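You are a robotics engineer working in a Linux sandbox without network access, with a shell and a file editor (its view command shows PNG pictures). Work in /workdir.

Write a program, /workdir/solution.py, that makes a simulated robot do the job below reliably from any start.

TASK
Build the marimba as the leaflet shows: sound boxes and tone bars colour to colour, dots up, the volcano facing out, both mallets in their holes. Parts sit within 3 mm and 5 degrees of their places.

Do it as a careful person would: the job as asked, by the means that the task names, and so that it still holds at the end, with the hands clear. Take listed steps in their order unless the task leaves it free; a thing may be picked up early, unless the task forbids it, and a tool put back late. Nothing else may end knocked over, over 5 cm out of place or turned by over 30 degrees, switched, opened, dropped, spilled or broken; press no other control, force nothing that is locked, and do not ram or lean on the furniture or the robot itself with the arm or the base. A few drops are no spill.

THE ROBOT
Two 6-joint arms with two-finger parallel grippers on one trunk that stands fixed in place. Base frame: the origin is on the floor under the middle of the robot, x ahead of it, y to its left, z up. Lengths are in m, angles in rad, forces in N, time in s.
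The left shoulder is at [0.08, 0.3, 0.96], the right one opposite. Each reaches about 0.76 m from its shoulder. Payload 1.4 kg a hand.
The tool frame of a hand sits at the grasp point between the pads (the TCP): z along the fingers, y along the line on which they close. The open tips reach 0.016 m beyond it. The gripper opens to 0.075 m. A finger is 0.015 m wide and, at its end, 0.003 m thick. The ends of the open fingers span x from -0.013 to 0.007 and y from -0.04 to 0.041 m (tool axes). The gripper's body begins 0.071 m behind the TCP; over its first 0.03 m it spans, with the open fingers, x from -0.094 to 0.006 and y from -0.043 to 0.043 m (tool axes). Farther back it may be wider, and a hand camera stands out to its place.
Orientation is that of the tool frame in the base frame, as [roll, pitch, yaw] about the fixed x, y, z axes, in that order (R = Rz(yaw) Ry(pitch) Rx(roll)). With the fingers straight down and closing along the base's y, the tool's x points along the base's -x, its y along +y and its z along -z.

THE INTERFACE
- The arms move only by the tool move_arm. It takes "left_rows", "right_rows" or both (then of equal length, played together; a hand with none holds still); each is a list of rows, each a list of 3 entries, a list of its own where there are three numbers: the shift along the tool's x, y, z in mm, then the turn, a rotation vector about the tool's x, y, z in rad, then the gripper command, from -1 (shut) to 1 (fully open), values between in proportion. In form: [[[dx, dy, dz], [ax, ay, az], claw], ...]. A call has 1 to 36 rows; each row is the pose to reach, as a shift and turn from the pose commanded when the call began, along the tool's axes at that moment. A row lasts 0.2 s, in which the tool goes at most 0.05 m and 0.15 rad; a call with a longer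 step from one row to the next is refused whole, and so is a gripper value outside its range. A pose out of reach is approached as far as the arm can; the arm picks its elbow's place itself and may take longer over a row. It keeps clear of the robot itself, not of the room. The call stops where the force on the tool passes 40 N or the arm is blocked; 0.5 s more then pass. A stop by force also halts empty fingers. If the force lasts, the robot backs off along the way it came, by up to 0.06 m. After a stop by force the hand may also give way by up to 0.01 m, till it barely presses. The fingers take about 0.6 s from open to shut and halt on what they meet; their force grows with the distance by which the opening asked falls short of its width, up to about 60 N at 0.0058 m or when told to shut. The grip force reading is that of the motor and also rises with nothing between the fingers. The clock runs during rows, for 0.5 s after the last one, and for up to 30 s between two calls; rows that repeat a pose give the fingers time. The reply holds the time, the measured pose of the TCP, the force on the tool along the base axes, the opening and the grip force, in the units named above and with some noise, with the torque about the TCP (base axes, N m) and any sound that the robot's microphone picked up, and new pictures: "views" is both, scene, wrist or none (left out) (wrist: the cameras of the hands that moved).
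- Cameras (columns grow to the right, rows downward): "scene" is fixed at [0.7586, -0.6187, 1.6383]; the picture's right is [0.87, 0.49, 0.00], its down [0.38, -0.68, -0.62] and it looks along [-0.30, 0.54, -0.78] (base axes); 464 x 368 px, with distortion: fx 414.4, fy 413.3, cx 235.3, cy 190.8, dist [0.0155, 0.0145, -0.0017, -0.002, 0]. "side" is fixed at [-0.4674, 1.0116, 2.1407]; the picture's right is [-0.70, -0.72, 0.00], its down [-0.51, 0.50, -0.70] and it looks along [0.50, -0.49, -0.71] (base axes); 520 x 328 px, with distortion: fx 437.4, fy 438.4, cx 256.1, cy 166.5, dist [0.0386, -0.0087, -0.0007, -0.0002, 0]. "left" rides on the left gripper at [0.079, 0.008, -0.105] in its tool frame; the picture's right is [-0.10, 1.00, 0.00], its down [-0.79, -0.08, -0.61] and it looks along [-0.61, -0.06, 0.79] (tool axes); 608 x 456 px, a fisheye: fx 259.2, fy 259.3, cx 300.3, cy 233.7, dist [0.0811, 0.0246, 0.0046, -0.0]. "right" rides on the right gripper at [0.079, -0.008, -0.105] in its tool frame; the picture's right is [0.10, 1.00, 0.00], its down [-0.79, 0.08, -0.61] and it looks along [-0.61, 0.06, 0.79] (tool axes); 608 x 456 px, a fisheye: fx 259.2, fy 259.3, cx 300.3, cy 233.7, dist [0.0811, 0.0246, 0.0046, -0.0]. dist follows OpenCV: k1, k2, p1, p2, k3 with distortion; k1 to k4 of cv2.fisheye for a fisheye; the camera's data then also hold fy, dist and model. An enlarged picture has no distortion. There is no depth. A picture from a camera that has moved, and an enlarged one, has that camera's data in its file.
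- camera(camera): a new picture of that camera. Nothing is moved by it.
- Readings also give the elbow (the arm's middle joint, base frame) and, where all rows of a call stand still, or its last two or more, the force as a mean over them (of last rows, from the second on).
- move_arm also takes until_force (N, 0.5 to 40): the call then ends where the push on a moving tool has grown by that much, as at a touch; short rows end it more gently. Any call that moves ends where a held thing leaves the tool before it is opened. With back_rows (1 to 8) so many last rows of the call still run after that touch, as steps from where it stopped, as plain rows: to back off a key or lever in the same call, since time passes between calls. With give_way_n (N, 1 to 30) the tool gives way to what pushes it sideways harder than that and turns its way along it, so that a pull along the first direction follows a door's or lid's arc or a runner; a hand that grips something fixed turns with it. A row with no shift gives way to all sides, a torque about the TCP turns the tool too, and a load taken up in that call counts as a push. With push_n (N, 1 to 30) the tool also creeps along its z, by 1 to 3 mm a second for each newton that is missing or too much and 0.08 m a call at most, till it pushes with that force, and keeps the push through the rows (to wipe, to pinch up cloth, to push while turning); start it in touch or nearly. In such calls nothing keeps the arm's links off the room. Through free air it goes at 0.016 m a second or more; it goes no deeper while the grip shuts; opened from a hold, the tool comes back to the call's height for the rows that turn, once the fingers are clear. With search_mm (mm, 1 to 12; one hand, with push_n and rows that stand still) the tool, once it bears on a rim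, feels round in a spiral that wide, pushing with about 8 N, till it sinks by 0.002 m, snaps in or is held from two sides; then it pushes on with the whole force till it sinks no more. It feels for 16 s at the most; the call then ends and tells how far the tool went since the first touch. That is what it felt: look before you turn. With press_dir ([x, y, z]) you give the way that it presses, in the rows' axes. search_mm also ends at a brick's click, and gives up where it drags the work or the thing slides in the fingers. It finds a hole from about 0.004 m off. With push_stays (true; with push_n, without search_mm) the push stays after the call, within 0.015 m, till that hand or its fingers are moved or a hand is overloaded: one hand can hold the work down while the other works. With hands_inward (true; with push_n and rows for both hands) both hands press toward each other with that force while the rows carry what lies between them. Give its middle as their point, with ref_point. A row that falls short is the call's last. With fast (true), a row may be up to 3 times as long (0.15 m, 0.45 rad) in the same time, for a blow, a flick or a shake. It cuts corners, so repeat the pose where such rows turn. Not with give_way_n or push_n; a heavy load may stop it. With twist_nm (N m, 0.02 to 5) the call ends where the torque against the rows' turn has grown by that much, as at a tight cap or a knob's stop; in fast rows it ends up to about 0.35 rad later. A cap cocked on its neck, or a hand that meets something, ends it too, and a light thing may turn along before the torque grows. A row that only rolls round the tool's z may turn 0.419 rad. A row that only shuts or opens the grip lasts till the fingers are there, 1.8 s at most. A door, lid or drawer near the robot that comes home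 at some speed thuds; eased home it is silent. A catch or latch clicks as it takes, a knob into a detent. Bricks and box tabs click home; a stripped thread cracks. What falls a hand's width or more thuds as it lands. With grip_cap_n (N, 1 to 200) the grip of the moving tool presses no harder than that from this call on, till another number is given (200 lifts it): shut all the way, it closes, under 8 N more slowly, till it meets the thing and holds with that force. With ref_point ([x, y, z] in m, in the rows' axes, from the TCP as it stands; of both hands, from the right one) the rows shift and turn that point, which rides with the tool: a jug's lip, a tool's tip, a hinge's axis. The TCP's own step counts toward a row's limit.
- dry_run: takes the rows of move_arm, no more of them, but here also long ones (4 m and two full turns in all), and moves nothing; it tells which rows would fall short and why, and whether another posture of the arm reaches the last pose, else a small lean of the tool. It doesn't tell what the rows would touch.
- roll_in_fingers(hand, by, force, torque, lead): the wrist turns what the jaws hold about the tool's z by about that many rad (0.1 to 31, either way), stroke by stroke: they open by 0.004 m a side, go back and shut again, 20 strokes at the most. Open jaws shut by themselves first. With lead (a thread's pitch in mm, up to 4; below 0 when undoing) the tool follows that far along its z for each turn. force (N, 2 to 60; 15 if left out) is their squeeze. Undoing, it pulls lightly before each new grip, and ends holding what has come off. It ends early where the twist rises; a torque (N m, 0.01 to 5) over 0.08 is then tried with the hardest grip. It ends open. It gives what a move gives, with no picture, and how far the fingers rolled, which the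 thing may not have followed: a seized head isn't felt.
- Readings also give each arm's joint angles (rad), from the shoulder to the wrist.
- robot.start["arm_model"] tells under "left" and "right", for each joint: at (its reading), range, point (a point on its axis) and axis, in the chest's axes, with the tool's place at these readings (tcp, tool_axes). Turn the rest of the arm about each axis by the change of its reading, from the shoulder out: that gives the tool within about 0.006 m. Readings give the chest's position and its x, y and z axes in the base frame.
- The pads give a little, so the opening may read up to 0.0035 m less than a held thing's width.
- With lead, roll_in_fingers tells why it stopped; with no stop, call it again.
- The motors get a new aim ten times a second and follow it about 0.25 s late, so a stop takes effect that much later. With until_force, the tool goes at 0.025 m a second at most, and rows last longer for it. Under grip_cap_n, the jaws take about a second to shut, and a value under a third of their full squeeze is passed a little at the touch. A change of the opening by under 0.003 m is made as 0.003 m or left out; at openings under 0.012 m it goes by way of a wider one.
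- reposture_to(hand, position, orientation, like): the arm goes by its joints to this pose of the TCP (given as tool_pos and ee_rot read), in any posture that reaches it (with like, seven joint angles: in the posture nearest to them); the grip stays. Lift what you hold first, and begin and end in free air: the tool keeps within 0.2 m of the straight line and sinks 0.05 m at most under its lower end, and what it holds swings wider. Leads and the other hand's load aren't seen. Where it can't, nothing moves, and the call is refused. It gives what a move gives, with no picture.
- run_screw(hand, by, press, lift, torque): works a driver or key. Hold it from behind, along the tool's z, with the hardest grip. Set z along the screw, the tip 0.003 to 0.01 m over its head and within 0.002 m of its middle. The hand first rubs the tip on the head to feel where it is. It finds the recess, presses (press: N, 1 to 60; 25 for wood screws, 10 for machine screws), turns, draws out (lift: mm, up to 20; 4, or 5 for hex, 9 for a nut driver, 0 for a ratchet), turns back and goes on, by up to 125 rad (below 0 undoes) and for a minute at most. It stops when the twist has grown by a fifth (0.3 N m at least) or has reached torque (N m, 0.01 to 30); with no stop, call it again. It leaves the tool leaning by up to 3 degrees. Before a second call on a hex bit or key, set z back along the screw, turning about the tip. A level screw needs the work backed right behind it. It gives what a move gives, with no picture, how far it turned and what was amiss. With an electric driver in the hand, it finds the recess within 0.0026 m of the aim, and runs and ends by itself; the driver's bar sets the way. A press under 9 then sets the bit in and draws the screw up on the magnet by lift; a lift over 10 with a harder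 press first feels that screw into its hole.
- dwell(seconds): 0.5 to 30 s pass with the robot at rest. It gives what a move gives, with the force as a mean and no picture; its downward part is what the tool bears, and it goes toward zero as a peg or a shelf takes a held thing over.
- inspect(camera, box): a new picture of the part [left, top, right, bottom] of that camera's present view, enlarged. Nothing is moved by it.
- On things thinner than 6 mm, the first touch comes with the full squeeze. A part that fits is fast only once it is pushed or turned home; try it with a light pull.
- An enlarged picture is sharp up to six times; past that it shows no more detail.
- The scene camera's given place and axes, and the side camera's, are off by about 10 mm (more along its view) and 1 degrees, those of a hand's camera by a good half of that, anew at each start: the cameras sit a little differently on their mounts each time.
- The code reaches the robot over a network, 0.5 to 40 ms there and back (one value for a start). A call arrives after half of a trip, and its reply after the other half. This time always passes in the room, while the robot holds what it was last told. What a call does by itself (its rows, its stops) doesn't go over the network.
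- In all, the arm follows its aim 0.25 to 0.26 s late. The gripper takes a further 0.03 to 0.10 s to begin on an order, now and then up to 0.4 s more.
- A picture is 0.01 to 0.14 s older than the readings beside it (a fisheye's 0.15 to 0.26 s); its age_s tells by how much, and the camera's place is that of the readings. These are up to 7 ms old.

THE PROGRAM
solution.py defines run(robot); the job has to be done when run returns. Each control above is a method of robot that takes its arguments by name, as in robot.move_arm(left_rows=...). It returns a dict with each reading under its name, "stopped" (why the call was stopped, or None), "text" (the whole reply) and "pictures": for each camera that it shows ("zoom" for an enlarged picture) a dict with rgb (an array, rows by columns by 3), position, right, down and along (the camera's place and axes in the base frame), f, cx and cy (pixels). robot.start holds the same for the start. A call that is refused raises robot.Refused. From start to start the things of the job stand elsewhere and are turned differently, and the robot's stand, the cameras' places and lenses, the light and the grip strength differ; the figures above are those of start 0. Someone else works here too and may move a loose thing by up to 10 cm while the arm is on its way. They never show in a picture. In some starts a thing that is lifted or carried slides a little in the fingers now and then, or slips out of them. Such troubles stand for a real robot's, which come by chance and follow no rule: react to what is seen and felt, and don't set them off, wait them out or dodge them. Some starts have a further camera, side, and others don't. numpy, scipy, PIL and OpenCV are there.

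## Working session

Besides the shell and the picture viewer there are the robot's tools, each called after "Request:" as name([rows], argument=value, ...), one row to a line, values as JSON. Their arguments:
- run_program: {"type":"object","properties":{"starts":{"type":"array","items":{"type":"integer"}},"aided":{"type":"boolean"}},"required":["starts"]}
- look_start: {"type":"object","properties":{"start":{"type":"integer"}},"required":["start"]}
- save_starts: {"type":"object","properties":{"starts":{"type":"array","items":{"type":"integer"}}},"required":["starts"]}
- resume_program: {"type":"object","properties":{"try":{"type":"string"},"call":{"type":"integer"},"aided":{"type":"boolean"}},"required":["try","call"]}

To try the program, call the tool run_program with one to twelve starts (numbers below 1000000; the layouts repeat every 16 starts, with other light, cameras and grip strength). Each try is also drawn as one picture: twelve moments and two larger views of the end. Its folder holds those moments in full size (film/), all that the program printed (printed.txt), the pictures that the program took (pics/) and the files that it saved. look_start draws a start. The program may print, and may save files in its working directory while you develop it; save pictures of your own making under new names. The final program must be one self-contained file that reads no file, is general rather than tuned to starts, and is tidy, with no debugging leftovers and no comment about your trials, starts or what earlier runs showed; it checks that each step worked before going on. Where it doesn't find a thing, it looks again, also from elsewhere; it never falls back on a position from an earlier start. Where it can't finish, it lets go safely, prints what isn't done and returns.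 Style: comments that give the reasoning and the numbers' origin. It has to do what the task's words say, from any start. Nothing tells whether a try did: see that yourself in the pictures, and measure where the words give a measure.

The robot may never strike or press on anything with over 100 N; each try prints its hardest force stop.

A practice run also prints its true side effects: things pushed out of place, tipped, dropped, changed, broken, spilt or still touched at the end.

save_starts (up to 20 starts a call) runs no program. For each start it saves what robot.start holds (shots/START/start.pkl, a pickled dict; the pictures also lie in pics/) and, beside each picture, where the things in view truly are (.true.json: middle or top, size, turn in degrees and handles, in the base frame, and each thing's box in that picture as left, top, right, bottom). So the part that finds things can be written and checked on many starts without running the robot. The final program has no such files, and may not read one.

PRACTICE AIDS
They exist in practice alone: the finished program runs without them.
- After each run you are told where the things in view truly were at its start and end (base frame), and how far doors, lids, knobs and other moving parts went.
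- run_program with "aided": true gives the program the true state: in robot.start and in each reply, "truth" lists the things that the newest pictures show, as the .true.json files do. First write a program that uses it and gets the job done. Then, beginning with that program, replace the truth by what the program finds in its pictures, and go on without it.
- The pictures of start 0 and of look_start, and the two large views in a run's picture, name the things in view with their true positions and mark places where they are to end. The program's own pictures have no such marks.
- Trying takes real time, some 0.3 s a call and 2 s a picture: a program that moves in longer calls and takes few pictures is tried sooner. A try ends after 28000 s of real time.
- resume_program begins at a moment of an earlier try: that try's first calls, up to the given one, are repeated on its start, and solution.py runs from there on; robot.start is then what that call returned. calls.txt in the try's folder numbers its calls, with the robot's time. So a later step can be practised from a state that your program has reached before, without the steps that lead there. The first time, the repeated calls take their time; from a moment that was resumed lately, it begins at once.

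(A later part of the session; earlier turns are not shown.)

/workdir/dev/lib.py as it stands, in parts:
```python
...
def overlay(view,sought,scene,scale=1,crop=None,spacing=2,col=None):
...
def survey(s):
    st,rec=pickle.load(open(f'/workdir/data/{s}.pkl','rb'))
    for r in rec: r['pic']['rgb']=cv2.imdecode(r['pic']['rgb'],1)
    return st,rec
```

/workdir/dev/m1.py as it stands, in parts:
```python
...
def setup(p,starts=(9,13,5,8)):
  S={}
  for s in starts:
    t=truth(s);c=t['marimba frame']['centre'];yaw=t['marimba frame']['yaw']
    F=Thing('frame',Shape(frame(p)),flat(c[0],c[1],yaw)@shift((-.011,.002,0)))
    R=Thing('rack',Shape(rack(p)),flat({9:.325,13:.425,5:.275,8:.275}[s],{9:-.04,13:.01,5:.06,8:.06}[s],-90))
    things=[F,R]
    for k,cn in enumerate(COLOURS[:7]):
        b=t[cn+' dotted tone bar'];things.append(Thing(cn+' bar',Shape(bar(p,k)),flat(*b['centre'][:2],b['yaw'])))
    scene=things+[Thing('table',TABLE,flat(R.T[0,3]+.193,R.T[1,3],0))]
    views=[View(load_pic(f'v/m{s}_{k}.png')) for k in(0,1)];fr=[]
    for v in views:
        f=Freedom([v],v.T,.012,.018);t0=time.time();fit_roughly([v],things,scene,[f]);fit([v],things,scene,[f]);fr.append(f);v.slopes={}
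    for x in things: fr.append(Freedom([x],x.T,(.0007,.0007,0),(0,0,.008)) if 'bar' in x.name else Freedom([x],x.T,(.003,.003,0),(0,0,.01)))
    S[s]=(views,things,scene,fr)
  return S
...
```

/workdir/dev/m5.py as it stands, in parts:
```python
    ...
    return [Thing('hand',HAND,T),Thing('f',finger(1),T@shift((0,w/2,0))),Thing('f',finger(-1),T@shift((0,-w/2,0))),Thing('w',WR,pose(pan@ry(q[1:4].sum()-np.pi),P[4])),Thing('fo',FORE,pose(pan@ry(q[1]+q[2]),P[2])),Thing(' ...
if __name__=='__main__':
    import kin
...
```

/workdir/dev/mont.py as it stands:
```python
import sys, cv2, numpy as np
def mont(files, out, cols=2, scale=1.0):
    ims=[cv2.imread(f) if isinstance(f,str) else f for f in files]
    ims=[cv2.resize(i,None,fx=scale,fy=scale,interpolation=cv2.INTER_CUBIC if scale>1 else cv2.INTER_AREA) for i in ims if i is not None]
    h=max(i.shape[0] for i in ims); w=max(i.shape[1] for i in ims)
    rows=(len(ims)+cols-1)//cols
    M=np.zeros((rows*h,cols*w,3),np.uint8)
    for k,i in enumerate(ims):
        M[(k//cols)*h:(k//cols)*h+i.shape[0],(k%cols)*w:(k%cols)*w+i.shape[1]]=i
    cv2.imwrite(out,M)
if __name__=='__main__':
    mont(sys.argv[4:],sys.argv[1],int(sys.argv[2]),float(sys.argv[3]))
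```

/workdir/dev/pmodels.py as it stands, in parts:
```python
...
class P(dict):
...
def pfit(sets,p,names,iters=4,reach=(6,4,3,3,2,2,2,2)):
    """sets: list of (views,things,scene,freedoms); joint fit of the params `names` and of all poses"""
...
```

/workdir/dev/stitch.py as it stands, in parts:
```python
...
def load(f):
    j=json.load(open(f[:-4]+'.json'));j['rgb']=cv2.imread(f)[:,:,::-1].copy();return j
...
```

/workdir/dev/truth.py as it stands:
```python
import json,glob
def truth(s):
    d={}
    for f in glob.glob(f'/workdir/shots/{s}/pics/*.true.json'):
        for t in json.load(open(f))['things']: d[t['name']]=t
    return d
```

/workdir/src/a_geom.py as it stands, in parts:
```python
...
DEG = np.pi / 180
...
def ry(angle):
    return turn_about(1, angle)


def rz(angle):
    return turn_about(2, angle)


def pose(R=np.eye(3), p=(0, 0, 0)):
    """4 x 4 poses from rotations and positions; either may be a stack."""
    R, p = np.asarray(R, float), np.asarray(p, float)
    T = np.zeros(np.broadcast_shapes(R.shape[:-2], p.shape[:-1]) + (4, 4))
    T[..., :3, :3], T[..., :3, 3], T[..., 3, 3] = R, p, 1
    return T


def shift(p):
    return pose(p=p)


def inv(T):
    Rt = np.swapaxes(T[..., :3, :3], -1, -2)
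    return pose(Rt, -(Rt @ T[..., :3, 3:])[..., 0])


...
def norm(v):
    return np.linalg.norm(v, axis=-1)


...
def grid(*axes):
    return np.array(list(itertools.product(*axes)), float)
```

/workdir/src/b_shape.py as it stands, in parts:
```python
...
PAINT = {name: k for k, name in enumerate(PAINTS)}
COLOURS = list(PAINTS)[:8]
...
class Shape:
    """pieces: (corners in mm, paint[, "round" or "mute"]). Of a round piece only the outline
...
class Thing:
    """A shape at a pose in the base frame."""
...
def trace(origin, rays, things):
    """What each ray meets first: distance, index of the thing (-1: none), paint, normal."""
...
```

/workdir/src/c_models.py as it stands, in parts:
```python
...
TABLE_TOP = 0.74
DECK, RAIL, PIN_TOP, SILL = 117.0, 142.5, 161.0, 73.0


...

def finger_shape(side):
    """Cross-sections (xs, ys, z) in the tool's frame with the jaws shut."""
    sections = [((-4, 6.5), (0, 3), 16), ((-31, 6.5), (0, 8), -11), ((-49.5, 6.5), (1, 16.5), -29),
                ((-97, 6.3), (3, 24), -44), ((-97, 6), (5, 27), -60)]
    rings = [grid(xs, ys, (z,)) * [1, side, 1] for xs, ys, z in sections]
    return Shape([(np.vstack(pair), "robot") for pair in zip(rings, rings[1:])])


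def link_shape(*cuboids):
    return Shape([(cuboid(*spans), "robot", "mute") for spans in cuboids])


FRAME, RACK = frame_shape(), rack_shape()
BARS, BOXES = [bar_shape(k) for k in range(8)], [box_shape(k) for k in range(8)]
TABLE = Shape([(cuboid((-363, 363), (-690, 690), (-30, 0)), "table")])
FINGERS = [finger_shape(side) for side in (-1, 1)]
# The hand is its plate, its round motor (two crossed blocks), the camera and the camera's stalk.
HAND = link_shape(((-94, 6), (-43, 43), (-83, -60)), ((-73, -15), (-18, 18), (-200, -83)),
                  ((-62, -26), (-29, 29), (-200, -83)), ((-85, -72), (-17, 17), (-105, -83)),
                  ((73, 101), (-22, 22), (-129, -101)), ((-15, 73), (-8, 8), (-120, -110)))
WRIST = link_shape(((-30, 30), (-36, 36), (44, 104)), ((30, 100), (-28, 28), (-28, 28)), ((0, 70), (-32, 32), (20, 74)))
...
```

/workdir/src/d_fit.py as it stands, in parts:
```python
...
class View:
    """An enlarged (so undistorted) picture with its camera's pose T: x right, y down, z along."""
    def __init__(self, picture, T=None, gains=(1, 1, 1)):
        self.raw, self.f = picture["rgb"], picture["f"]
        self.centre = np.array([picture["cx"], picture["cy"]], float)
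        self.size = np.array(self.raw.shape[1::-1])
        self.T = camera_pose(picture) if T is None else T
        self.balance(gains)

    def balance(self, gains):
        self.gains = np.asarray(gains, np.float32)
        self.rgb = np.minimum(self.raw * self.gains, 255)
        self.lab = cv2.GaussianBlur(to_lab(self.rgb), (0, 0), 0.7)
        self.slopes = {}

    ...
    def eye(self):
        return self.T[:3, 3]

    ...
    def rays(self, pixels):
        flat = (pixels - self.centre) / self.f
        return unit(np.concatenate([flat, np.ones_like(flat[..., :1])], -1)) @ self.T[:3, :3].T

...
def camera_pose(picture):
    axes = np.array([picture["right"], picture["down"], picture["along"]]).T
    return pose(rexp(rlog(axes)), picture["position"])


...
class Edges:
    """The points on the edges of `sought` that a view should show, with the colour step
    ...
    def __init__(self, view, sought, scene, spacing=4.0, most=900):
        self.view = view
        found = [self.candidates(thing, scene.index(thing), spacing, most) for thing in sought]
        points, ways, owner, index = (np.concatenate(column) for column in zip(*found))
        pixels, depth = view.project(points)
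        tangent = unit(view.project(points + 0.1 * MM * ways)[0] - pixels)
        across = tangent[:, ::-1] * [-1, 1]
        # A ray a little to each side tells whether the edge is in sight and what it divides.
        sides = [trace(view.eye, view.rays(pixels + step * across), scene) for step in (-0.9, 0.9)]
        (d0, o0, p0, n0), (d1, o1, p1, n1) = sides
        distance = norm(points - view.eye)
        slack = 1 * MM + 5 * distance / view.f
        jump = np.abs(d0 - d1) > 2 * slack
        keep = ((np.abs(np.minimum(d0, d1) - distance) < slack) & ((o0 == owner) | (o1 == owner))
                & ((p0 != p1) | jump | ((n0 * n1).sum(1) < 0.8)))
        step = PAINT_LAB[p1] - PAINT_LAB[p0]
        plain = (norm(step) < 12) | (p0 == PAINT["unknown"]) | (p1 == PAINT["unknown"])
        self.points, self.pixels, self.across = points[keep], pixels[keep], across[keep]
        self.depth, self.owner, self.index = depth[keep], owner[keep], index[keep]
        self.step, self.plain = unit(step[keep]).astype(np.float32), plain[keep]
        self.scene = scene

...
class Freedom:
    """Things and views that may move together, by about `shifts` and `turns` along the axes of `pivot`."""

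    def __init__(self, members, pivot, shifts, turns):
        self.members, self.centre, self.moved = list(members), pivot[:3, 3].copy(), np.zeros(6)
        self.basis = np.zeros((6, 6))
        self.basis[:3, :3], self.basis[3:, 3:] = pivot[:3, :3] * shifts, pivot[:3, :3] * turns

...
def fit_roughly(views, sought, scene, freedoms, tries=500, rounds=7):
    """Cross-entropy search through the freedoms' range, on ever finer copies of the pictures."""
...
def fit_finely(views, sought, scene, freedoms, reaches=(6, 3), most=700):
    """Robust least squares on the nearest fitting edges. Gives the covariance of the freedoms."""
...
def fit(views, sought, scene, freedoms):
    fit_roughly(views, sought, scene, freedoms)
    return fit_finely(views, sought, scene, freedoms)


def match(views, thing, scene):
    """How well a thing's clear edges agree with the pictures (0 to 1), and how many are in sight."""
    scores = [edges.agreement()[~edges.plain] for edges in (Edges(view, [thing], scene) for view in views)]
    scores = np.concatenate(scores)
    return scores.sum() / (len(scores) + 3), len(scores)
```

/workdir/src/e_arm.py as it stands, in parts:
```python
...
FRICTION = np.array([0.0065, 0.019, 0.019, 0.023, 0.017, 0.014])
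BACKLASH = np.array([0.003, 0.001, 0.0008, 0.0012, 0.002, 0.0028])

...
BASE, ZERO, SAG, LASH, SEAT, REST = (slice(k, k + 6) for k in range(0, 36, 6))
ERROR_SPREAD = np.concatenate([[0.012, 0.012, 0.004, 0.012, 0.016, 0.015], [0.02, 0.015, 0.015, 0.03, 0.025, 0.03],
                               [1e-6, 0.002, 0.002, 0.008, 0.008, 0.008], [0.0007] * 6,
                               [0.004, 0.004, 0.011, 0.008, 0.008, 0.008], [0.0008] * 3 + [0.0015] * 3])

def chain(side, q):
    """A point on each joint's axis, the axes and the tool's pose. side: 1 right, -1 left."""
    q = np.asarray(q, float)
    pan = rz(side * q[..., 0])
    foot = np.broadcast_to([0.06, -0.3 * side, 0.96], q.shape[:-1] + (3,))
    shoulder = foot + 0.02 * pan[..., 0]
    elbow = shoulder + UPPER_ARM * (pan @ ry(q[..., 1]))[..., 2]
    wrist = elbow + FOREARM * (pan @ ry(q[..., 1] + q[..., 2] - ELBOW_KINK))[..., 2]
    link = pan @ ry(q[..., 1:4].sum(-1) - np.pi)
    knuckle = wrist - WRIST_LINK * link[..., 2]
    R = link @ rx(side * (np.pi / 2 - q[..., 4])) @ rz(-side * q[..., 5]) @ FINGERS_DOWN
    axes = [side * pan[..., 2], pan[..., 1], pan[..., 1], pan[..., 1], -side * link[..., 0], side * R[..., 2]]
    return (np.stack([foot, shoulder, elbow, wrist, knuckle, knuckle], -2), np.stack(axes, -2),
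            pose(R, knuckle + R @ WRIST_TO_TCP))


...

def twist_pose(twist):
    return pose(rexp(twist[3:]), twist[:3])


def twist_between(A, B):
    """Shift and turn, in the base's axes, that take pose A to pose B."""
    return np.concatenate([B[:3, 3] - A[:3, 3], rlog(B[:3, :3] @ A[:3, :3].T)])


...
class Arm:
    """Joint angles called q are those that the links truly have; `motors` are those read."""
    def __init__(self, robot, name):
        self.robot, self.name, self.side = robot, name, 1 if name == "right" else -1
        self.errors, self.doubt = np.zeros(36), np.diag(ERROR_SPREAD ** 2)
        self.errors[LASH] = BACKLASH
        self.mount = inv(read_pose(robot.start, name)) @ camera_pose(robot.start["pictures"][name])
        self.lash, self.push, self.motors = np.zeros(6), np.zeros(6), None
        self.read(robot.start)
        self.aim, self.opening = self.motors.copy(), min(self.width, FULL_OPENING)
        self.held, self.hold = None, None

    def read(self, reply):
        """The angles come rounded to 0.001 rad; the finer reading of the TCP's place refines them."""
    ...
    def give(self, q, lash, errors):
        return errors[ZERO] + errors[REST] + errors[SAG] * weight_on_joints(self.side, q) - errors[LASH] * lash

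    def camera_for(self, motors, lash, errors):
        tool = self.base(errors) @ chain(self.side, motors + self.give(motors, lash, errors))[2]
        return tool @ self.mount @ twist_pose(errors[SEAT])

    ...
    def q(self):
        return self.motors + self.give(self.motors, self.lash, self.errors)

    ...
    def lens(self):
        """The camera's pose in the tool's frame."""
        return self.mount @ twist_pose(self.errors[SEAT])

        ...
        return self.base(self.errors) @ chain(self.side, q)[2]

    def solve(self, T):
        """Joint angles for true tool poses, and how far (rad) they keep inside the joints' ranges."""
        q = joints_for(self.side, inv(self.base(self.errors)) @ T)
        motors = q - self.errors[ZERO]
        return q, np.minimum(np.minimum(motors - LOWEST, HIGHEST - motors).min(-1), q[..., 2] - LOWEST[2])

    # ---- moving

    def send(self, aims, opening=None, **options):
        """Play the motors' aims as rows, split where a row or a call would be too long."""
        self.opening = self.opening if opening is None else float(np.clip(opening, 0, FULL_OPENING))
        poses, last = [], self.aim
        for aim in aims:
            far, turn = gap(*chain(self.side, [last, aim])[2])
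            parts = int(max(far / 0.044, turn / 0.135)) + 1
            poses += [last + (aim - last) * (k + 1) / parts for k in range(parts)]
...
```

```bash
cd /workdir && python - <<'EOF'
s=open('src/d_fit.py').read()
s=s.replace("""        self.T = camera_pose(picture) if T is None else T
        self.balance(gains)
""","""        self.T = camera_pose(picture) if T is None else T
        self.riders, self.others = [], []           # the robot's links: those on the camera's arm, and the rest
        self.balance(gains)
""")
s=s.replace("""        self.view = view
        found = [self.candidates""","""        self.view, scene = view, scene + view.riders + view.others
        found = [self.candidates""")
s=s.replace("""    def __init__(self, members, pivot, shifts, turns):
        self.members, self.centre, self.moved = list(members), pivot[:3, 3].copy(), np.zeros(6)
""","""    def __init__(self, members, pivot, shifts=0, turns=0):
        self.members = list(members) + [link for member in members for link in getattr(member, "riders", [])]
        self.centre, self.moved = pivot[:3, 3].copy(), np.zeros(6)
""")
open('src/d_fit.py','w').write(s)
s=open('src/e_arm.py').read()
s=s.replace('''def twist_pose(twist):''','''LINKS = FINGERS + [HAND, WRIST, FOREARM_LINK, UPPER_LINK]


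def link_poses(side, q, opening):
    points, _, tool = chain(side, q)
    pan, pitches = rz(side * q[..., 0]), np.cumsum(q[..., 1:4], -1)
    return [tool @ shift((0, -opening / 2, 0)), tool @ shift((0, opening / 2, 0)), tool,
            pose(pan @ ry(pitches[..., 2] - np.pi), points[..., 4, :]),
            pose(pan @ ry(pitches[..., 1]), points[..., 2, :]), pose(pan @ ry(pitches[..., 0]), points[..., 1, :])]


def twist_pose(twist):''')
s=s.replace('''    # ---- moving
''','''    def links(self, q, opening):
        base = self.base(self.errors)
        return [Thing("robot", shape, base @ T) for shape, T in zip(LINKS, link_poses(self.side, q, opening))]

    def expect(self, view):
        """Put a view of this arm's camera where the error model has it, and give its freedom."""
        motors, lash, _ = view.postures[self.name]
        keeps = np.ones(36)
        keeps[REST] = np.exp(-norm(motors - self.last_seen) / 0.15)
        self.errors, self.last_seen = self.errors * keeps, motors
        self.doubt = self.doubt * np.outer(keeps, keeps) + np.diag((1 - keeps ** 2) * ERROR_SPREAD ** 2)
        view.T = self.camera_for(motors, lash, self.errors)
        slope = np.transpose([twist_between(view.T, self.camera_for(motors, lash, self.errors + 1e-5 * change))
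                              for change in np.eye(36)]) / 1e-5
        basis = np.linalg.cholesky(slope @ self.doubt @ slope.T + np.diag([0.0002] * 3 + [0.0006] * 3) ** 2)
        self.gain = self.doubt @ slope.T @ np.linalg.inv(basis).T
        return basis

    def learn(self, moved, covariance):
        """Kalman's update, from how a fit moved the view within the freedom that expect gave."""
        self.errors = self.errors + self.gain @ moved
        self.doubt = self.doubt - self.gain @ (np.eye(6) - covariance) @ self.gain.T

    # ---- moving
''')
s=s.replace("        self.held, self.hold = None, None\n","        self.held, self.hold, self.last_seen, self.gain = None, None, np.zeros(6), None\n")
open('src/e_arm.py','w').write(s)
EOF
cat > dev/c1.py <<'EOF'
from lib import *
def place(view,arms):
    view.riders,view.others=[],[]
    for a in arms.values():
        m,l,w=view.postures[a.name];links=a.links(m+a.give(m,l,a.errors),w)
        if a.name==view.camera: view.riders=links[:3]
        else: view.others+=links
def calibrate(s,verbose=False):
    st,rec=survey(s)
    class Rb: start=st
    arms={n:Arm(Rb,n) for n in('left','right')};views=[]
    for r in rec:
        v=View(r['pic']);v.camera,v.postures=r['cam'],r['arms'];v.good=0;views.append(v)
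    t=truth(s)['marimba frame'];F=Thing('frame',FRAME,pose(rz(t['yaw']*DEG),(*t['centre'][:2],.74))@shift((-.011,.002,0)))
    scene=[F,Thing('table',TABLE,shift((F.T[0,3]+.08,0,.74)))]
    for a in arms.values():
        own=[v for v in views if v.camera==a.name]
        def count(v):
            a.expect(v);place(v,arms);return (~Edges(v,[F],scene).plain).sum()
        todo=sorted(own,key=count,reverse=True)
        for attempt in range(2):
          for v in list(todo):
            t0=time.time();B=a.expect(v);place(v,arms);f=Freedom([v],v.T);f.basis=B;sd=np.sqrt(np.diag(B@B.T))
            if sd[3:].max()>.012: fit_roughly([v],[F],scene,[f],tries=1500,rounds=10)
            fit([v],[F],scene,[f]);C=fit_finely([v],[F],scene,[f],(3,2));m=match([v],F,scene)
            if verbose: print(a.name,own.index(v),f'{m[0]:.2f} {m[1]} moved {norm(f.moved):.1f} sd {sd[:3].max()*1000:.1f} {sd[3:].max()/DEG:.2f} t {time.time()-t0:.1f}')
            if m[0]>.5 and m[1]>40: a.learn(f.moved,C);todo.remove(v);v.good=m[0]
        for v in todo: a.expect(v);place(v,arms)
        print(s,a.name,'good',len(own)-len(todo),'seat',a.errors[SEAT]*1000,'sd',np.sqrt(np.diag(a.doubt))[SEAT]*1000)
    return arms,views,scene
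if __name__=='__main__':
    for s in sys.argv[1:]: calibrate(int(s),True)
EOF
cd dev && time python c1.py 0 2 2>&1 | cut -c1-150
```

```text
left 2 0.73 493 moved 1.9 sd 18.7 2.65 t 0.4
left 4 0.79 477 moved 2.1 sd 7.9 0.85 t 0.3
left 8 0.87 426 moved 1.2 sd 5.6 0.90 t 0.2
left 6 0.79 447 moved 0.9 sd 2.0 0.43 t 0.1
left 5 0.79 426 moved 1.2 sd 1.6 0.28 t 0.1
left 3 0.80 382 moved 2.2 sd 1.4 0.24 t 0.1
left 7 0.87 356 moved 1.0 sd 1.9 0.28 t 0.1
left 1 0.78 185 moved 1.0 sd 1.2 0.20 t 0.1
left 0 0.76 130 moved 0.9 sd 1.5 0.21 t 0.1
0 left good 9 seat [-1.8  -1.76 -6.86  2.84  8.7   5.38] sd [1.13 1.08 1.2  2.01 4.81 6.07]
right 4 0.86 418 moved 1.3 sd 18.0 2.36 t 0.4
right 5 0.78 310 moved 0.8 sd 2.8 0.53 t 0.1
right 7 0.89 407 moved 2.4 sd 9.3 0.96 t 0.3
right 2 0.81 409 moved 1.2 sd 3.4 0.51 t 0.1
right 8 0.88 409 moved 1.7 sd 2.5 0.46 t 0.1
right 6 0.88 261 moved 0.5 sd 1.7 0.30 t 0.1
right 3 0.74 191 moved 1.4 sd 1.7 0.24 t 0.1
right 1 0.81 62 moved 0.6 sd 1.4 0.22 t 0.1
right 0 0.00 0 moved 0.0 sd 1.7 0.22 t 0.0
right 0 0.00 0 moved 0.0 sd 1.7 0.22 t 0.0
0 right good 8 seat [-0.03  3.36 -1.64 -9.18 -0.38 -2.58] sd [1.16 1.32 1.68 2.1  4.85 6.12]
left 5 0.85 499 moved 2.1 sd 16.3 2.25 t 0.3
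left 4 0.81 450 moved 2.1 sd 3.0 0.56 t 0.1
left 7 0.82 378 moved 2.1 sd 9.1 0.95 t 0.2
left 8 0.88 339 moved 1.9 sd 3.1 0.74 t 0.2
left 2 0.75 338 moved 1.2 sd 2.4 0.45 t 0.1
left 6 0.80 344 moved 1.4 sd 1.6 0.33 t 0.1
left 3 0.80 221 moved 1.0 sd 1.6 0.26 t 0.1
left 1 0.26 30 moved 0.4 sd 1.7 0.25 t 0.1
left 0 0.09 3 moved 0.1 sd 1.7 0.26 t 0.0
left 1 0.26 30 moved 0.4 sd 1.7 0.25 t 0.1
left 0 0.09 3 moved 0.1 sd 1.7 0.26 t 0.0
2 left good 7 seat [ 2.71  8.64 -4.16  7.18 10.57  8.49] sd [1.13 1.27 1.45 2.44 4.89 6.15]
right 5 0.72 479 moved 1.9 sd 16.2 2.25 t 0.4
right 4 0.77 420 moved 2.2 sd 3.0 0.50 t 0.1
right 8 0.89 393 moved 3.4 sd 8.4 1.20 t 0.3
right 2 0.86 396 moved 1.6 sd 3.5 0.51 t 0.1
right 6 0.83 359 moved 1.8 sd 2.0 0.38 t 0.1
right 7 0.84 329 moved 0.7 sd 2.0 0.31 t 0.1
right 3 0.82 325 moved 1.5 sd 1.6 0.25 t 0.2
right 1 0.77 195 moved 0.8 sd 1.5 0.21 t 0.1
right 0 0.46 13 moved 0.4 sd 1.6 0.22 t 0.1
right 0 0.46 13 moved 0.4 sd 1.6 0.22 t 0.0
2 right good 8 seat [ 7.2  -2.05  9.51 13.22  2.54 -2.53] sd [1.12 1.21 1.45 2.23 4.86 6.12]
real	0m8.482s
user	0m7.473s
sys	0m0.902s
```

```bash
cd /workdir/dev && cat > c2.py <<'EOF'
from c1 import *
out={}
for s in range(16):
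    arms,views,scene=calibrate(s)
    out[s]=dict(err={n:(a.errors,a.doubt) for n,a in arms.items()},T=[v.T for v in views],good=[v.good for v in views],F=scene[0].T)
pickle.dump(out,open('../data/cal.pkl','wb'))
EOF
python c2.py | cut -c1-70 | awk '{print $1,$2,$4}' | tr '\n' ';'
cat >> c1.py <<'EOF'
def restore(s):
    st,rec=survey(s);c=pickle.load(open('/workdir/data/cal.pkl','rb'))[s]
    class Rb: start=st
    arms={n:Arm(Rb,n) for n in('left','right')};views=[]
    for n,a in arms.items(): a.errors,a.doubt=c['err'][n]
    for r,T,g in zip(rec,c['T'],c['good']):
        v=View(r['pic'],T);v.camera,v.postures,v.good=r['cam'],r['arms'],g;place(v,arms);views.append(v)
        if v.camera in arms:
            a=arms[v.camera];tool=T@inv(a.lens);w=v.postures[a.name][2]
            for t,X in zip(v.riders,(shift((0,-w/2,0)),shift((0,w/2,0)),np.eye(4))): t.T=tool@X
    F=Thing('frame',FRAME,c['F'])
    return arms,views,[F,Thing('table',TABLE,shift((F.T[0,3]+.08,0,.74)))]
EOF
python -c "
from c1 import *
arms,views,scene=restore(0);ims=[]
for v in (views[-17],views[-9]):
    v.raw=((v.raw/255.)**.5*255).astype(np.uint8);ims.append(overlay(v,v.riders[:2],scene,2,col=(0,255,0))[660:1216])
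cv2.imwrite('../v/a.png',np.vstack(ims))"
```

```text
0 left 9;0 right 8;1 left 7;1 right 8;2 left 7;2 right 8;3 left 9;3 right 7;4 left 9;4 right 8;5 left 9;5 right 8;6 left 8;6 right 8;7 left 7;7 right 7;8 left 8;8 right 6;9 left 8;9 right 8;10 left 7;10 right 8;11 left 8;11 right 8;12 left 8;12 right 8;13 left 8;13 right 8;14 left 7;14 right 8;15 left 8;15 right 8;
```

View /workdir/v/a.png

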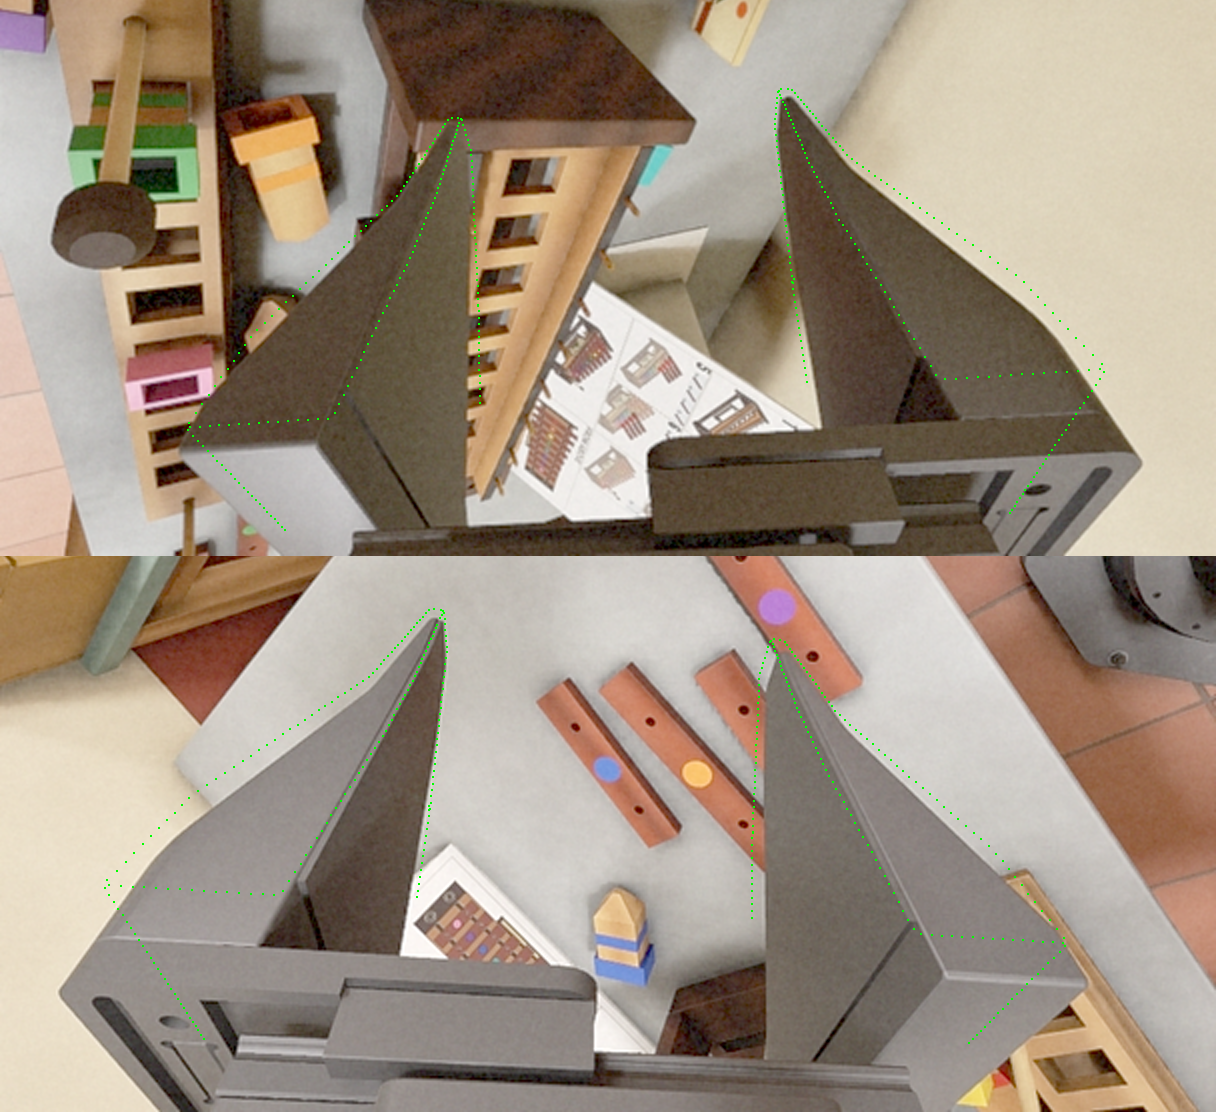

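```bash
cd /workdir/dev && cat > c3.py <<'EOF'
from c1 import *
import pmodels as pm
from pmodels import P,pfit
p=P(z0=15,z1=-3,z2=-36,z3=-64,a0=-4,a1=-21,a2=-55,a3=-60,t0=2.5,t1=4.5,t2=18,t3=27,f0=6.3,f3=6.3)
def fing(p,side):
    f=lambda z:p.f0+(p.f3-p.f0)*(16-z)/80
    rings=[grid((a,f(z)),(0,t),(z,))*[1,side,1] for a,t,z in((p.a0,p.t0,p.z0),(p.a1,p.t1,p.z1),(p.a2,p.t2,p.z2),(p.a3,p.t3,p.z3))]
    return [(np.vstack(x),'robot') for x in zip(rings,rings[1:])]
pm.fa=lambda p:fing(p,-1);pm.fb=lambda p:fing(p,1)
sets=[]
for s in range(0,16):
    arms,views,scene=restore(s)
    for n,a in arms.items():
        vs=[v for v in views if v.camera==n][0:9:3];w=vs[0].postures[n][2]
        th=[pm.Thing('fa',FINGERS[0],shift((0,-w/2,0))),pm.Thing('fb',FINGERS[1],shift((0,w/2,0)))];sc=th+[Thing('hand',HAND,np.eye(4))]
        for v in vs: v.T=a.lens;v.riders=v.others=[];v.rgb=None
        f=Freedom(vs,a.lens);f.basis=np.linalg.cholesky(a.doubt[SEAT,SEAT]);R=a.lens[:3,:3];f.basis=np.vstack([R@f.basis[:3],R@f.basis[3:]])*.3
        sets.append((vs,th,sc,[f]))
pfit(sets,p,list(p),iters=6,reach=(9,7,5,4,3,3))
for vs,th,sc,fr in sets: fr[0].basis/=.3;fr[0].moved*=.3
pfit(sets,p,list(p),iters=4,reach=(4,3,3,2))
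print(np.array([norm(f[3][0].moved) for f in sets]))
ims=[]
for vs,th,sc,fr in sets[:2]:
    v=vs[1];v.raw=((v.raw/255.)**.5*255).astype(np.uint8);ims.append(overlay(v,th,sc,2,col=(0,255,0))[700:1216])
cv2.imwrite('../v/a.png',np.vstack(ims))
EOF
time python c3.py
```

```text
z0=13.1 z1=-8.1(±0.2) z2=-57.5(±0.3) z3=-68.5 a0=-4.7(±0.2) a1=-21.8(±0.2) a2=-52.3(±0.4) a3=-45.2(±1.2) t0=3.8 t1=4.5 t2=18.7 t3=19.7 f0=4.7 f3=12.4
z0=12.9(±0.3) z1=-12.4(±0.3) z2=-57.3(±0.4) z3=-68.4(±0.3) a0=-5.3(±0.2) a1=-24.8(±0.2) a2=-51.9(±0.4) a3=-45.7(±3.2) t0=3.6 t1=5.3 t2=18.8 t3=19.4 f0=4.9 f3=12.3
[1.8  1.98 1.83 2.01 2.25 0.78 1.1  2.1  1.49 2.   2.7  1.09 1.51 1.47 0.97 1.28 1.99 1.62 1.85 0.91 1.95 2.22 1.89 1.94 3.18 2.11 1.5  2.02 1.46 0.86 1.27 0.96]
real	0m11.390s
user	0m10.591s
sys	0m1.164s
```

View /workdir/v/a.png

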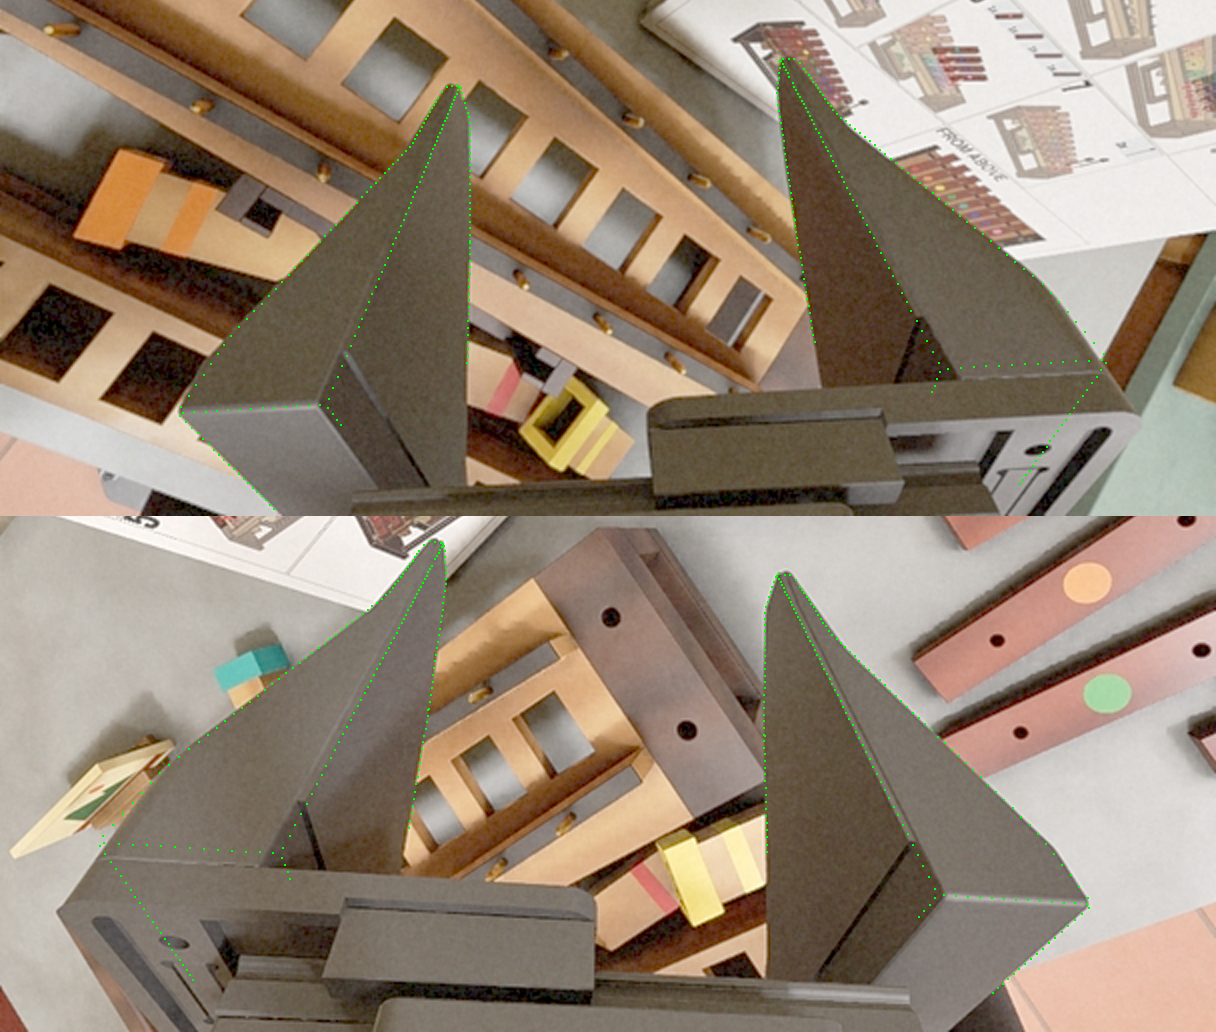

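```bash
cd /workdir/dev && python - <<'EOF'
s=open('c3.py').read()
s=s.replace("p=P(z0=15,z1=-3,z2=-36,z3=-64,a0=-4,a1=-21,a2=-55,a3=-60,t0=2.5,t1=4.5,t2=18,t3=27,f0=6.3,f3=6.3)","p=P(z0=14,z1=-9,z2=-50,z3=-64,a0=-4,a1=-22,a2=-50,t0=3,t1=5.3,t2=19,t3=23,i0=0,i2=1.5,f0=6,f3=6,a3=-55)")
s=s.replace("rings=[grid((a,f(z)),(0,t),(z,))*[1,side,1] for a,t,z in((p.a0,p.t0,p.z0),(p.a1,p.t1,p.z1),(p.a2,p.t2,p.z2),(p.a3,p.t3,p.z3))]","rings=[grid((a,f(z)),(p.i0+(p.i2-p.i0)*(16-z)/66,t),(z,))*[1,side,1] for a,t,z in((p.a0,p.t0,p.z0),(p.a1,p.t1,p.z1),(p.a2,p.t2,p.z2),(p.a3,p.t3,p.z3))]")
s=s.replace("list(p)","list(p)[:-3]")
s+="\nprint(np.mean([x[0][SEAT] for c in pickle.load(open('../data/cal.pkl','rb')).values() for x in c['err'].values()],0)*1000)\n"
open('c3.py','w').write(s)
EOF
python c3.py
```

```text
z0=12.0 z1=-10.8 z2=-52.6(±0.2) z3=-64.2 a0=-4.3(±0.2) a1=-27.5(±0.2) a2=-62.8(±0.5) t0=3.1 t1=6.5 t2=23.4 t3=24.6 i0=-0.7 i2=3.0
z0=11.9(±0.3) z1=-12.0(±0.3) z2=-51.3(±0.3) z3=-64.2(±0.3) a0=-4.6(±0.2) a1=-28.7(±0.2) a2=-61.9(±0.5) t0=3.0 t1=6.9 t2=23.1 t3=24.9 i0=-0.7 i2=3.0
[2.   1.73 1.39 2.26 1.64 1.44 1.15 1.88 0.92 1.85 1.92 1.12 1.33 1.89 1.06 0.81 2.1  1.01 1.19 1.34 1.49 2.16 1.66 2.08 3.22 1.86 1.78 2.39 1.49 1.27 2.2  1.42]
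[ 1.08  2.43 -2.81 -1.16  1.8   0.66]
```

```bash
cd /workdir/dev && python -c "
from lib import *
c=pickle.load(open('../data/cal.pkl','rb'))
for n in('left','right'):
  E=np.array([x['err'][n][0] for x in c.values()]);D=np.array([np.diag(x['err'][n][1]) for x in c.values()])
  print(n);print(np.c_[E.mean(0).reshape(6,6),E.std(0).reshape(6,6),np.sqrt(D.mean(0)).reshape(6,6)].round(4)[:5]*1000)
"
```

```text
left
[[  0.2   1.7  -1.9   3.9 -13.2  -1.2   9.8   3.    0.9   1.9   6.3   2.3   1.2   1.1   2.7   2.7   3.9  12. ]
 [  2.    1.1   5.5  -9.2  -2.    8.2   4.5   5.1   5.7  34.7  26.6  27.7  12.2   7.5  11.5  10.2   2.2   8.1]
 [  0.    1.    0.6   5.6   2.7   0.5   0.    0.2   0.4   2.2   1.8   0.4   0.    0.5   1.7   4.    7.2   8. ]
 [  2.8   1.1   0.7   1.5   2.4   2.6   0.1   0.2   0.1   0.2   0.2   0.2   0.5   0.6   0.6   0.6   0.6   0.6]
 [  0.6   2.3  -5.5  -0.3   1.1   0.2   4.3   4.6   7.6   6.9   5.9   3.8   1.1   1.2   1.5   2.1   4.8   6.1]]
right
[[  4.9  -0.9  -2.2  -5.3 -13.2   1.1   8.8   2.2   0.9   2.8   5.8   2.2   1.3   1.2   2.8   2.7   3.8  12. ]
 [  1.9  -0.5   8.9   6.7  -4.2   2.8   3.8   4.    5.   31.7  21.   30.9  12.2   7.4  11.6  10.4   2.2   8.1]
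 [  0.    1.    0.8   4.7   1.4   0.3   0.    0.3   0.4   2.6   1.4   0.3   0.    0.5   1.7   4.2   7.3   8. ]
 [  2.8   1.1   0.7   1.6   2.3   2.5   0.2   0.1   0.1   0.1   0.2   0.2   0.5   0.6   0.6   0.6   0.6   0.6]
 [  1.6   2.5  -0.1  -2.    2.4   1.1   2.6   2.5   5.8   8.6   4.2   3.5   1.1   1.3   1.6   2.1   4.9   6.1]]
```

```bash
cd /workdir && python - <<'EOF'
s=open('src/c_models.py').read()
a=s.index('def finger_shape');b=s.index('def link_shape')
s=s[:a]+'''def finger_shape(side):
    """Cross-sections (xs, ys, z) in the tool's frame with the jaws shut. What the hand's camera
    can't see of a finger, its broad root, is only in the blocks, and so is some reserve."""
    def wedges(sections):
        rings = [grid(xs, ys, (z,)) * [1, side, 1] for xs, ys, z in sections]
        return [np.vstack(pair) for pair in zip(rings, rings[1:])]

    seen = wedges([((-4.6, 6), (-0.5, 3), FINGER_TIP), ((-28.7, 6), (0.9, 6.9), -12), ((-62, 6), (3, 23), -51),
                   ((-62, 6), (3.7, 25), -64)])
    blocks = wedges([((-5, 6.5), (0, 3.2), FINGER_TIP + 0.5), ((-30, 6.5), (0, 7.2), -12), ((-50, 6.5), (1, 16), -33),
                     ((-97, 6.5), (2, 23), -48), ((-97, 6.5), (3, 27), -66)])
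    return Shape([(piece, "robot") for piece in seen], blocks)


'''+s[b:]
s=s.replace("DECK, RAIL, PIN_TOP, SILL = 117.0, 142.5, 161.0, 73.0","DECK, RAIL, PIN_TOP, SILL = 117.0, 142.5, 161.0, 73.0\nFINGER_TIP = 12.0")
s=s.replace('''HAND = link_shape(((-94, 6), (-43, 43), (-83, -60)), ((-73, -15), (-18, 18), (-200, -83)),
                  ((-62, -26), (-29, 29), (-200, -83)), ((-85, -72), (-17, 17), (-105, -83)),
                  ((73, 101), (-22, 22), (-129, -101)), ((-15, 73), (-8, 8), (-120, -110)))''','''HAND = link_shape(((-94, 6), (-43, 43), (-87, -64)), ((-73, -15), (-18, 18), (-200, -87)),
                  ((-62, -26), (-29, 29), (-200, -87)), ((-85, -72), (-17, 17), (-109, -87)),
                  ((73, 101), (-22, 22), (-133, -103)), ((-15, 73), (-8, 8), (-124, -112)))''')
open('src/c_models.py','w').write(s)
s=open('src/e_arm.py').read()
a=s.index('ERROR_SPREAD =');b=s.index('def chain')
s=s[:a]+'''USUAL_ERRORS = np.concatenate([[0, 0, -0.002, 0, -0.013, 0], [0, 0, 0.007, 0, 0, 0], [0, 0.001, 0.0007, 0.005, 0.002, 0],
                               BACKLASH, [0.001, 0.0024, -0.0028, 0, 0, 0], np.zeros(6)])
ERROR_SPREAD = np.concatenate([[0.02, 0.02, 0.003, 0.007, 0.009, 0.015], [0.01, 0.009, 0.01, 0.033, 0.025, 0.03],
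                               [1e-6, 0.0007, 0.0012, 0.004, 0.004, 0.002], [0.0004] * 6,
                               [0.004, 0.004, 0.009, 0.008, 0.008, 0.008], [0.0008] * 3 + [0.0015] * 3])


'''+s[b:]
s=s.replace("BACKLASH = np.array([0.003, 0.001, 0.0008, 0.0012, 0.002, 0.0028])","BACKLASH = np.array([0.0028, 0.0011, 0.0007, 0.0015, 0.0024, 0.0026])")
s=s.replace("""        self.errors, self.doubt = np.zeros(36), np.diag(ERROR_SPREAD ** 2)
        self.errors[LASH] = BACKLASH
""","""        self.errors, self.doubt = USUAL_ERRORS.copy(), np.diag(ERROR_SPREAD ** 2)
""")
open('src/e_arm.py','w').write(s)
EOF
cd dev && cat > c4.py <<'EOF'
from c1 import *
def known(s,views,scene):
    t=truth(s);vs=[v for v in views if v.good]
    for k,c in enumerate(COLOURS):
        b=t.get(c+' dotted tone bar')
        if b:
            x=Thing(c+' bar',BARS[k],pose(rz((b['yaw']+90)*DEG),(*b['centre'][:2],.746)));best=None
            for d in(0,90):
                x.T=pose(rz((b['yaw']+d)*DEG),(*b['centre'][:2],.746));m=match(vs,x,scene+[x])
                if best is None or m[0]>best[0]: best=m[0],x.T
            x.T=best[1];scene.append(x)
        b=t[c+' sound box'];x=Thing(c+' box',BOXES[k],np.eye(4));best=(0,)
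        if b['tilt']<2: Rs=[rz(b['yaw']*DEG)]
        elif b['tilt']>85: Rs=[rz((b['yaw']+d)*DEG)@ry(np.pi/2-.02)@rz(r) for d in(0,90,180,270) for r in(0,np.pi/2)]
        else: continue
        for R in Rs:
            x.T=pose(R,b['centre']);m=match(vs,x,scene+[x])
            if m[0]>best[0]: best=m[0],x.T
        if best[0]>.3: x.T=best[1];scene.append(x)
    return scene
if __name__=='__main__':
  out={};data=[]
  for s in range(16):
    arms,views,scene=restore(s);scene=known(s,views,scene);out[s]={t.name:t.T for t in scene}
    for i,v in enumerate(views):
        if not v.good: continue
        px=grid(np.arange(2,606,3),np.arange(2,606,3));d,o,p,n=trace(v.eye,v.rays(px),scene+v.riders+v.others)
        P=p.reshape(202,202).astype(np.uint8);pure=(cv2.erode(P,np.ones((3,3)))==cv2.dilate(P,np.ones((3,3)))).ravel()
        col=cv2.blur(v.raw,(3,3))[px[:,1].astype(int),px[:,0].astype(int)];own=np.array([{'bar':1,'box':2}.get(t.name[-3:],0) for t in scene]+[0]*20)[o]
        data.append((s,v.camera,i,col[pure],p[pure].astype(np.uint8),own[pure].astype(np.uint8)))
    print(s,len(scene),end='; ',flush=True)
  pickle.dump(out,open('../data/known.pkl','wb'));pickle.dump(data,open('../data/pix.pkl','wb'))
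EOF
time python c4.py; python -c "
from lib import *
D=pickle.load(open('../data/pix.pkl','rb'))
for s in range(16):
  print(s,end=' ')
  for cam in('left','right'):
    m=np.array([np.median(c[p==PAINT['table']],0) for ss,cc,i,c,p,o in D if ss==s and cc==cam]);print((m/m[:,1:2]).mean(0)[[0,2]],(m/m[:,1:2]).std(0)[[0,2]].max().round(3),m[:,1].min(),m[:,1].max(),end=' | ')
  print()
"
```

```text
0 14; 1 15; 2 17; 3 14; 4 17; 5 13; 6 17; 7 15; 8 16; 9 17; 10 15; 11 12; 12 17; 13 15; 14 14; 15 16; 0 [1.11 0.87] 0.057 87.0 132.0 | [1.08 0.92] 0.031 115.0 164.0 | 
1 [1.03 0.85] 0.064 76.0 121.0 | [1.04 0.84] 0.062 89.0 145.0 | 
2 [1.04 0.91] 0.019 105.0 140.0 | [1.02 0.95] 0.016 128.0 149.0 | 
3 [1.15 0.8 ] 0.057 113.0 152.0 | [1.07 0.89] 0.035 118.0 150.0 | 
4 [1.1  0.82] 0.038 86.0 134.0 | [1.06 0.87] 0.044 112.0 147.0 | 
5 [1.15 0.86] 0.045 98.0 145.0 | [1.04 0.91] 0.047 128.0 174.0 | 
6 [1.05 0.86] 0.021 107.0 146.0 | [1.04 0.88] 0.022 110.0 150.0 | 
7 [1.05 0.81] 0.063 66.0 150.0 | [1.   0.88] 0.053 94.0 148.0 | 
8 [1.15 0.74] 0.053 96.0 138.0 | [1.14 0.84] 0.045 132.0 173.0 | 
9 [1.08 0.86] 0.034 110.0 163.0 | [0.99 0.9 ] 0.066 144.0 171.0 | 
10 [1.08 0.8 ] 0.034 90.0 123.0 | [1.11 0.82] 0.045 108.0 154.0 | 
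11 [1.05 0.84] 0.059 84.0 121.0 | [1.04 0.86] 0.068 104.0 145.0 | 
12 [1.12 0.76] 0.029 90.0 129.0 | [1.11 0.79] 0.035 106.0 130.0 | 
13 [1.12 0.84] 0.04 89.0 143.0 | [1.07 0.86] 0.055 117.0 174.0 | 
14 [1.14 0.77] 0.042 93.0 123.0 | [1.03 0.85] 0.057 113.0 161.0 | 
15 [1.17 0.75] 0.088 71.0 132.0 | [1.03 0.87] 0.047 118.0 159.0 | 
real	0m52.240s
user	1m12.333s
sys	0m0.715s
```

```bash
cd /workdir/dev && cat > c5.py <<'EOF'
from lib import *
D=pickle.load(open('../data/pix.pkl','rb'));X=[];Pn=[]
for s,cam,i,c,p,o in D:
    tb=c[p==PAINT['table']]
    if len(tb)<300: continue
    ref=np.percentile(tb,60,axis=0);k=np.random.rand(len(c))<np.where(p<8,1,.15)
    X.append(c[k]/ref*150);Pn.append(p[k])
X=np.vstack(X);Pn=np.concatenate(Pn);S=X.sum(1)+30
u=(X[:,0]-X[:,1])/S;v=(X[:,1]-X[:,2])/S;L=np.log(S/480)
ims=[]
for name,k in PAINT.items():
    m=Pn==k
    if m.sum()<50: continue
    H=np.histogram2d(-v[m],u[m],200,[[-.6,.4],[-.4,.7]])[0];H2=np.histogram2d(-L[m],np.arctan2(v[m],u[m]),[100,200],[[-.7,2.5],[-np.pi,np.pi]])[0]
    im=np.vstack([cv2.applyColorMap((np.log1p(h/h.max()*300)/np.log(301)*255).astype(np.uint8),cv2.COLORMAP_INFERNO) for h in(H,H2)]);cv2.circle(im,(73,120),2,(0,255,0));cv2.putText(im,name,(3,15),0,.5,(255,255,255));im[:,0]=99;im[0]=99;ims.append(im)
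    print(name,m.sum(),np.median(X[m],0).round(),end='; ')
mont(ims,'../v/a.png',8,1)
EOF
python c5.py
```

```text
red 12717 [172.  48.  35.]; orange 15046 [209. 138.  59.]; yellow 10564 [209. 189.  72.]; green 15881 [ 80. 159.  81.]; teal 12488 [ 61. 164. 154.]; blue 13778 [ 61.  91. 171.]; purple 13231 [128.  72. 157.]; pink 8585 [177.  94. 107.]; wood 81215 [139.  87.  45.]; dark 45381 [45. 26. 17.]; felt 6809 [43. 38. 32.]; brass 62 [82. 40.  7.]; bar 28210 [130.  59.  41.]; hole 1385 [20. 10.  9.]; robot 233872 [43. 37. 27.]; table 606899 [142. 141. 139.]; unknown 310807 [155. 135. 133.]; 
```

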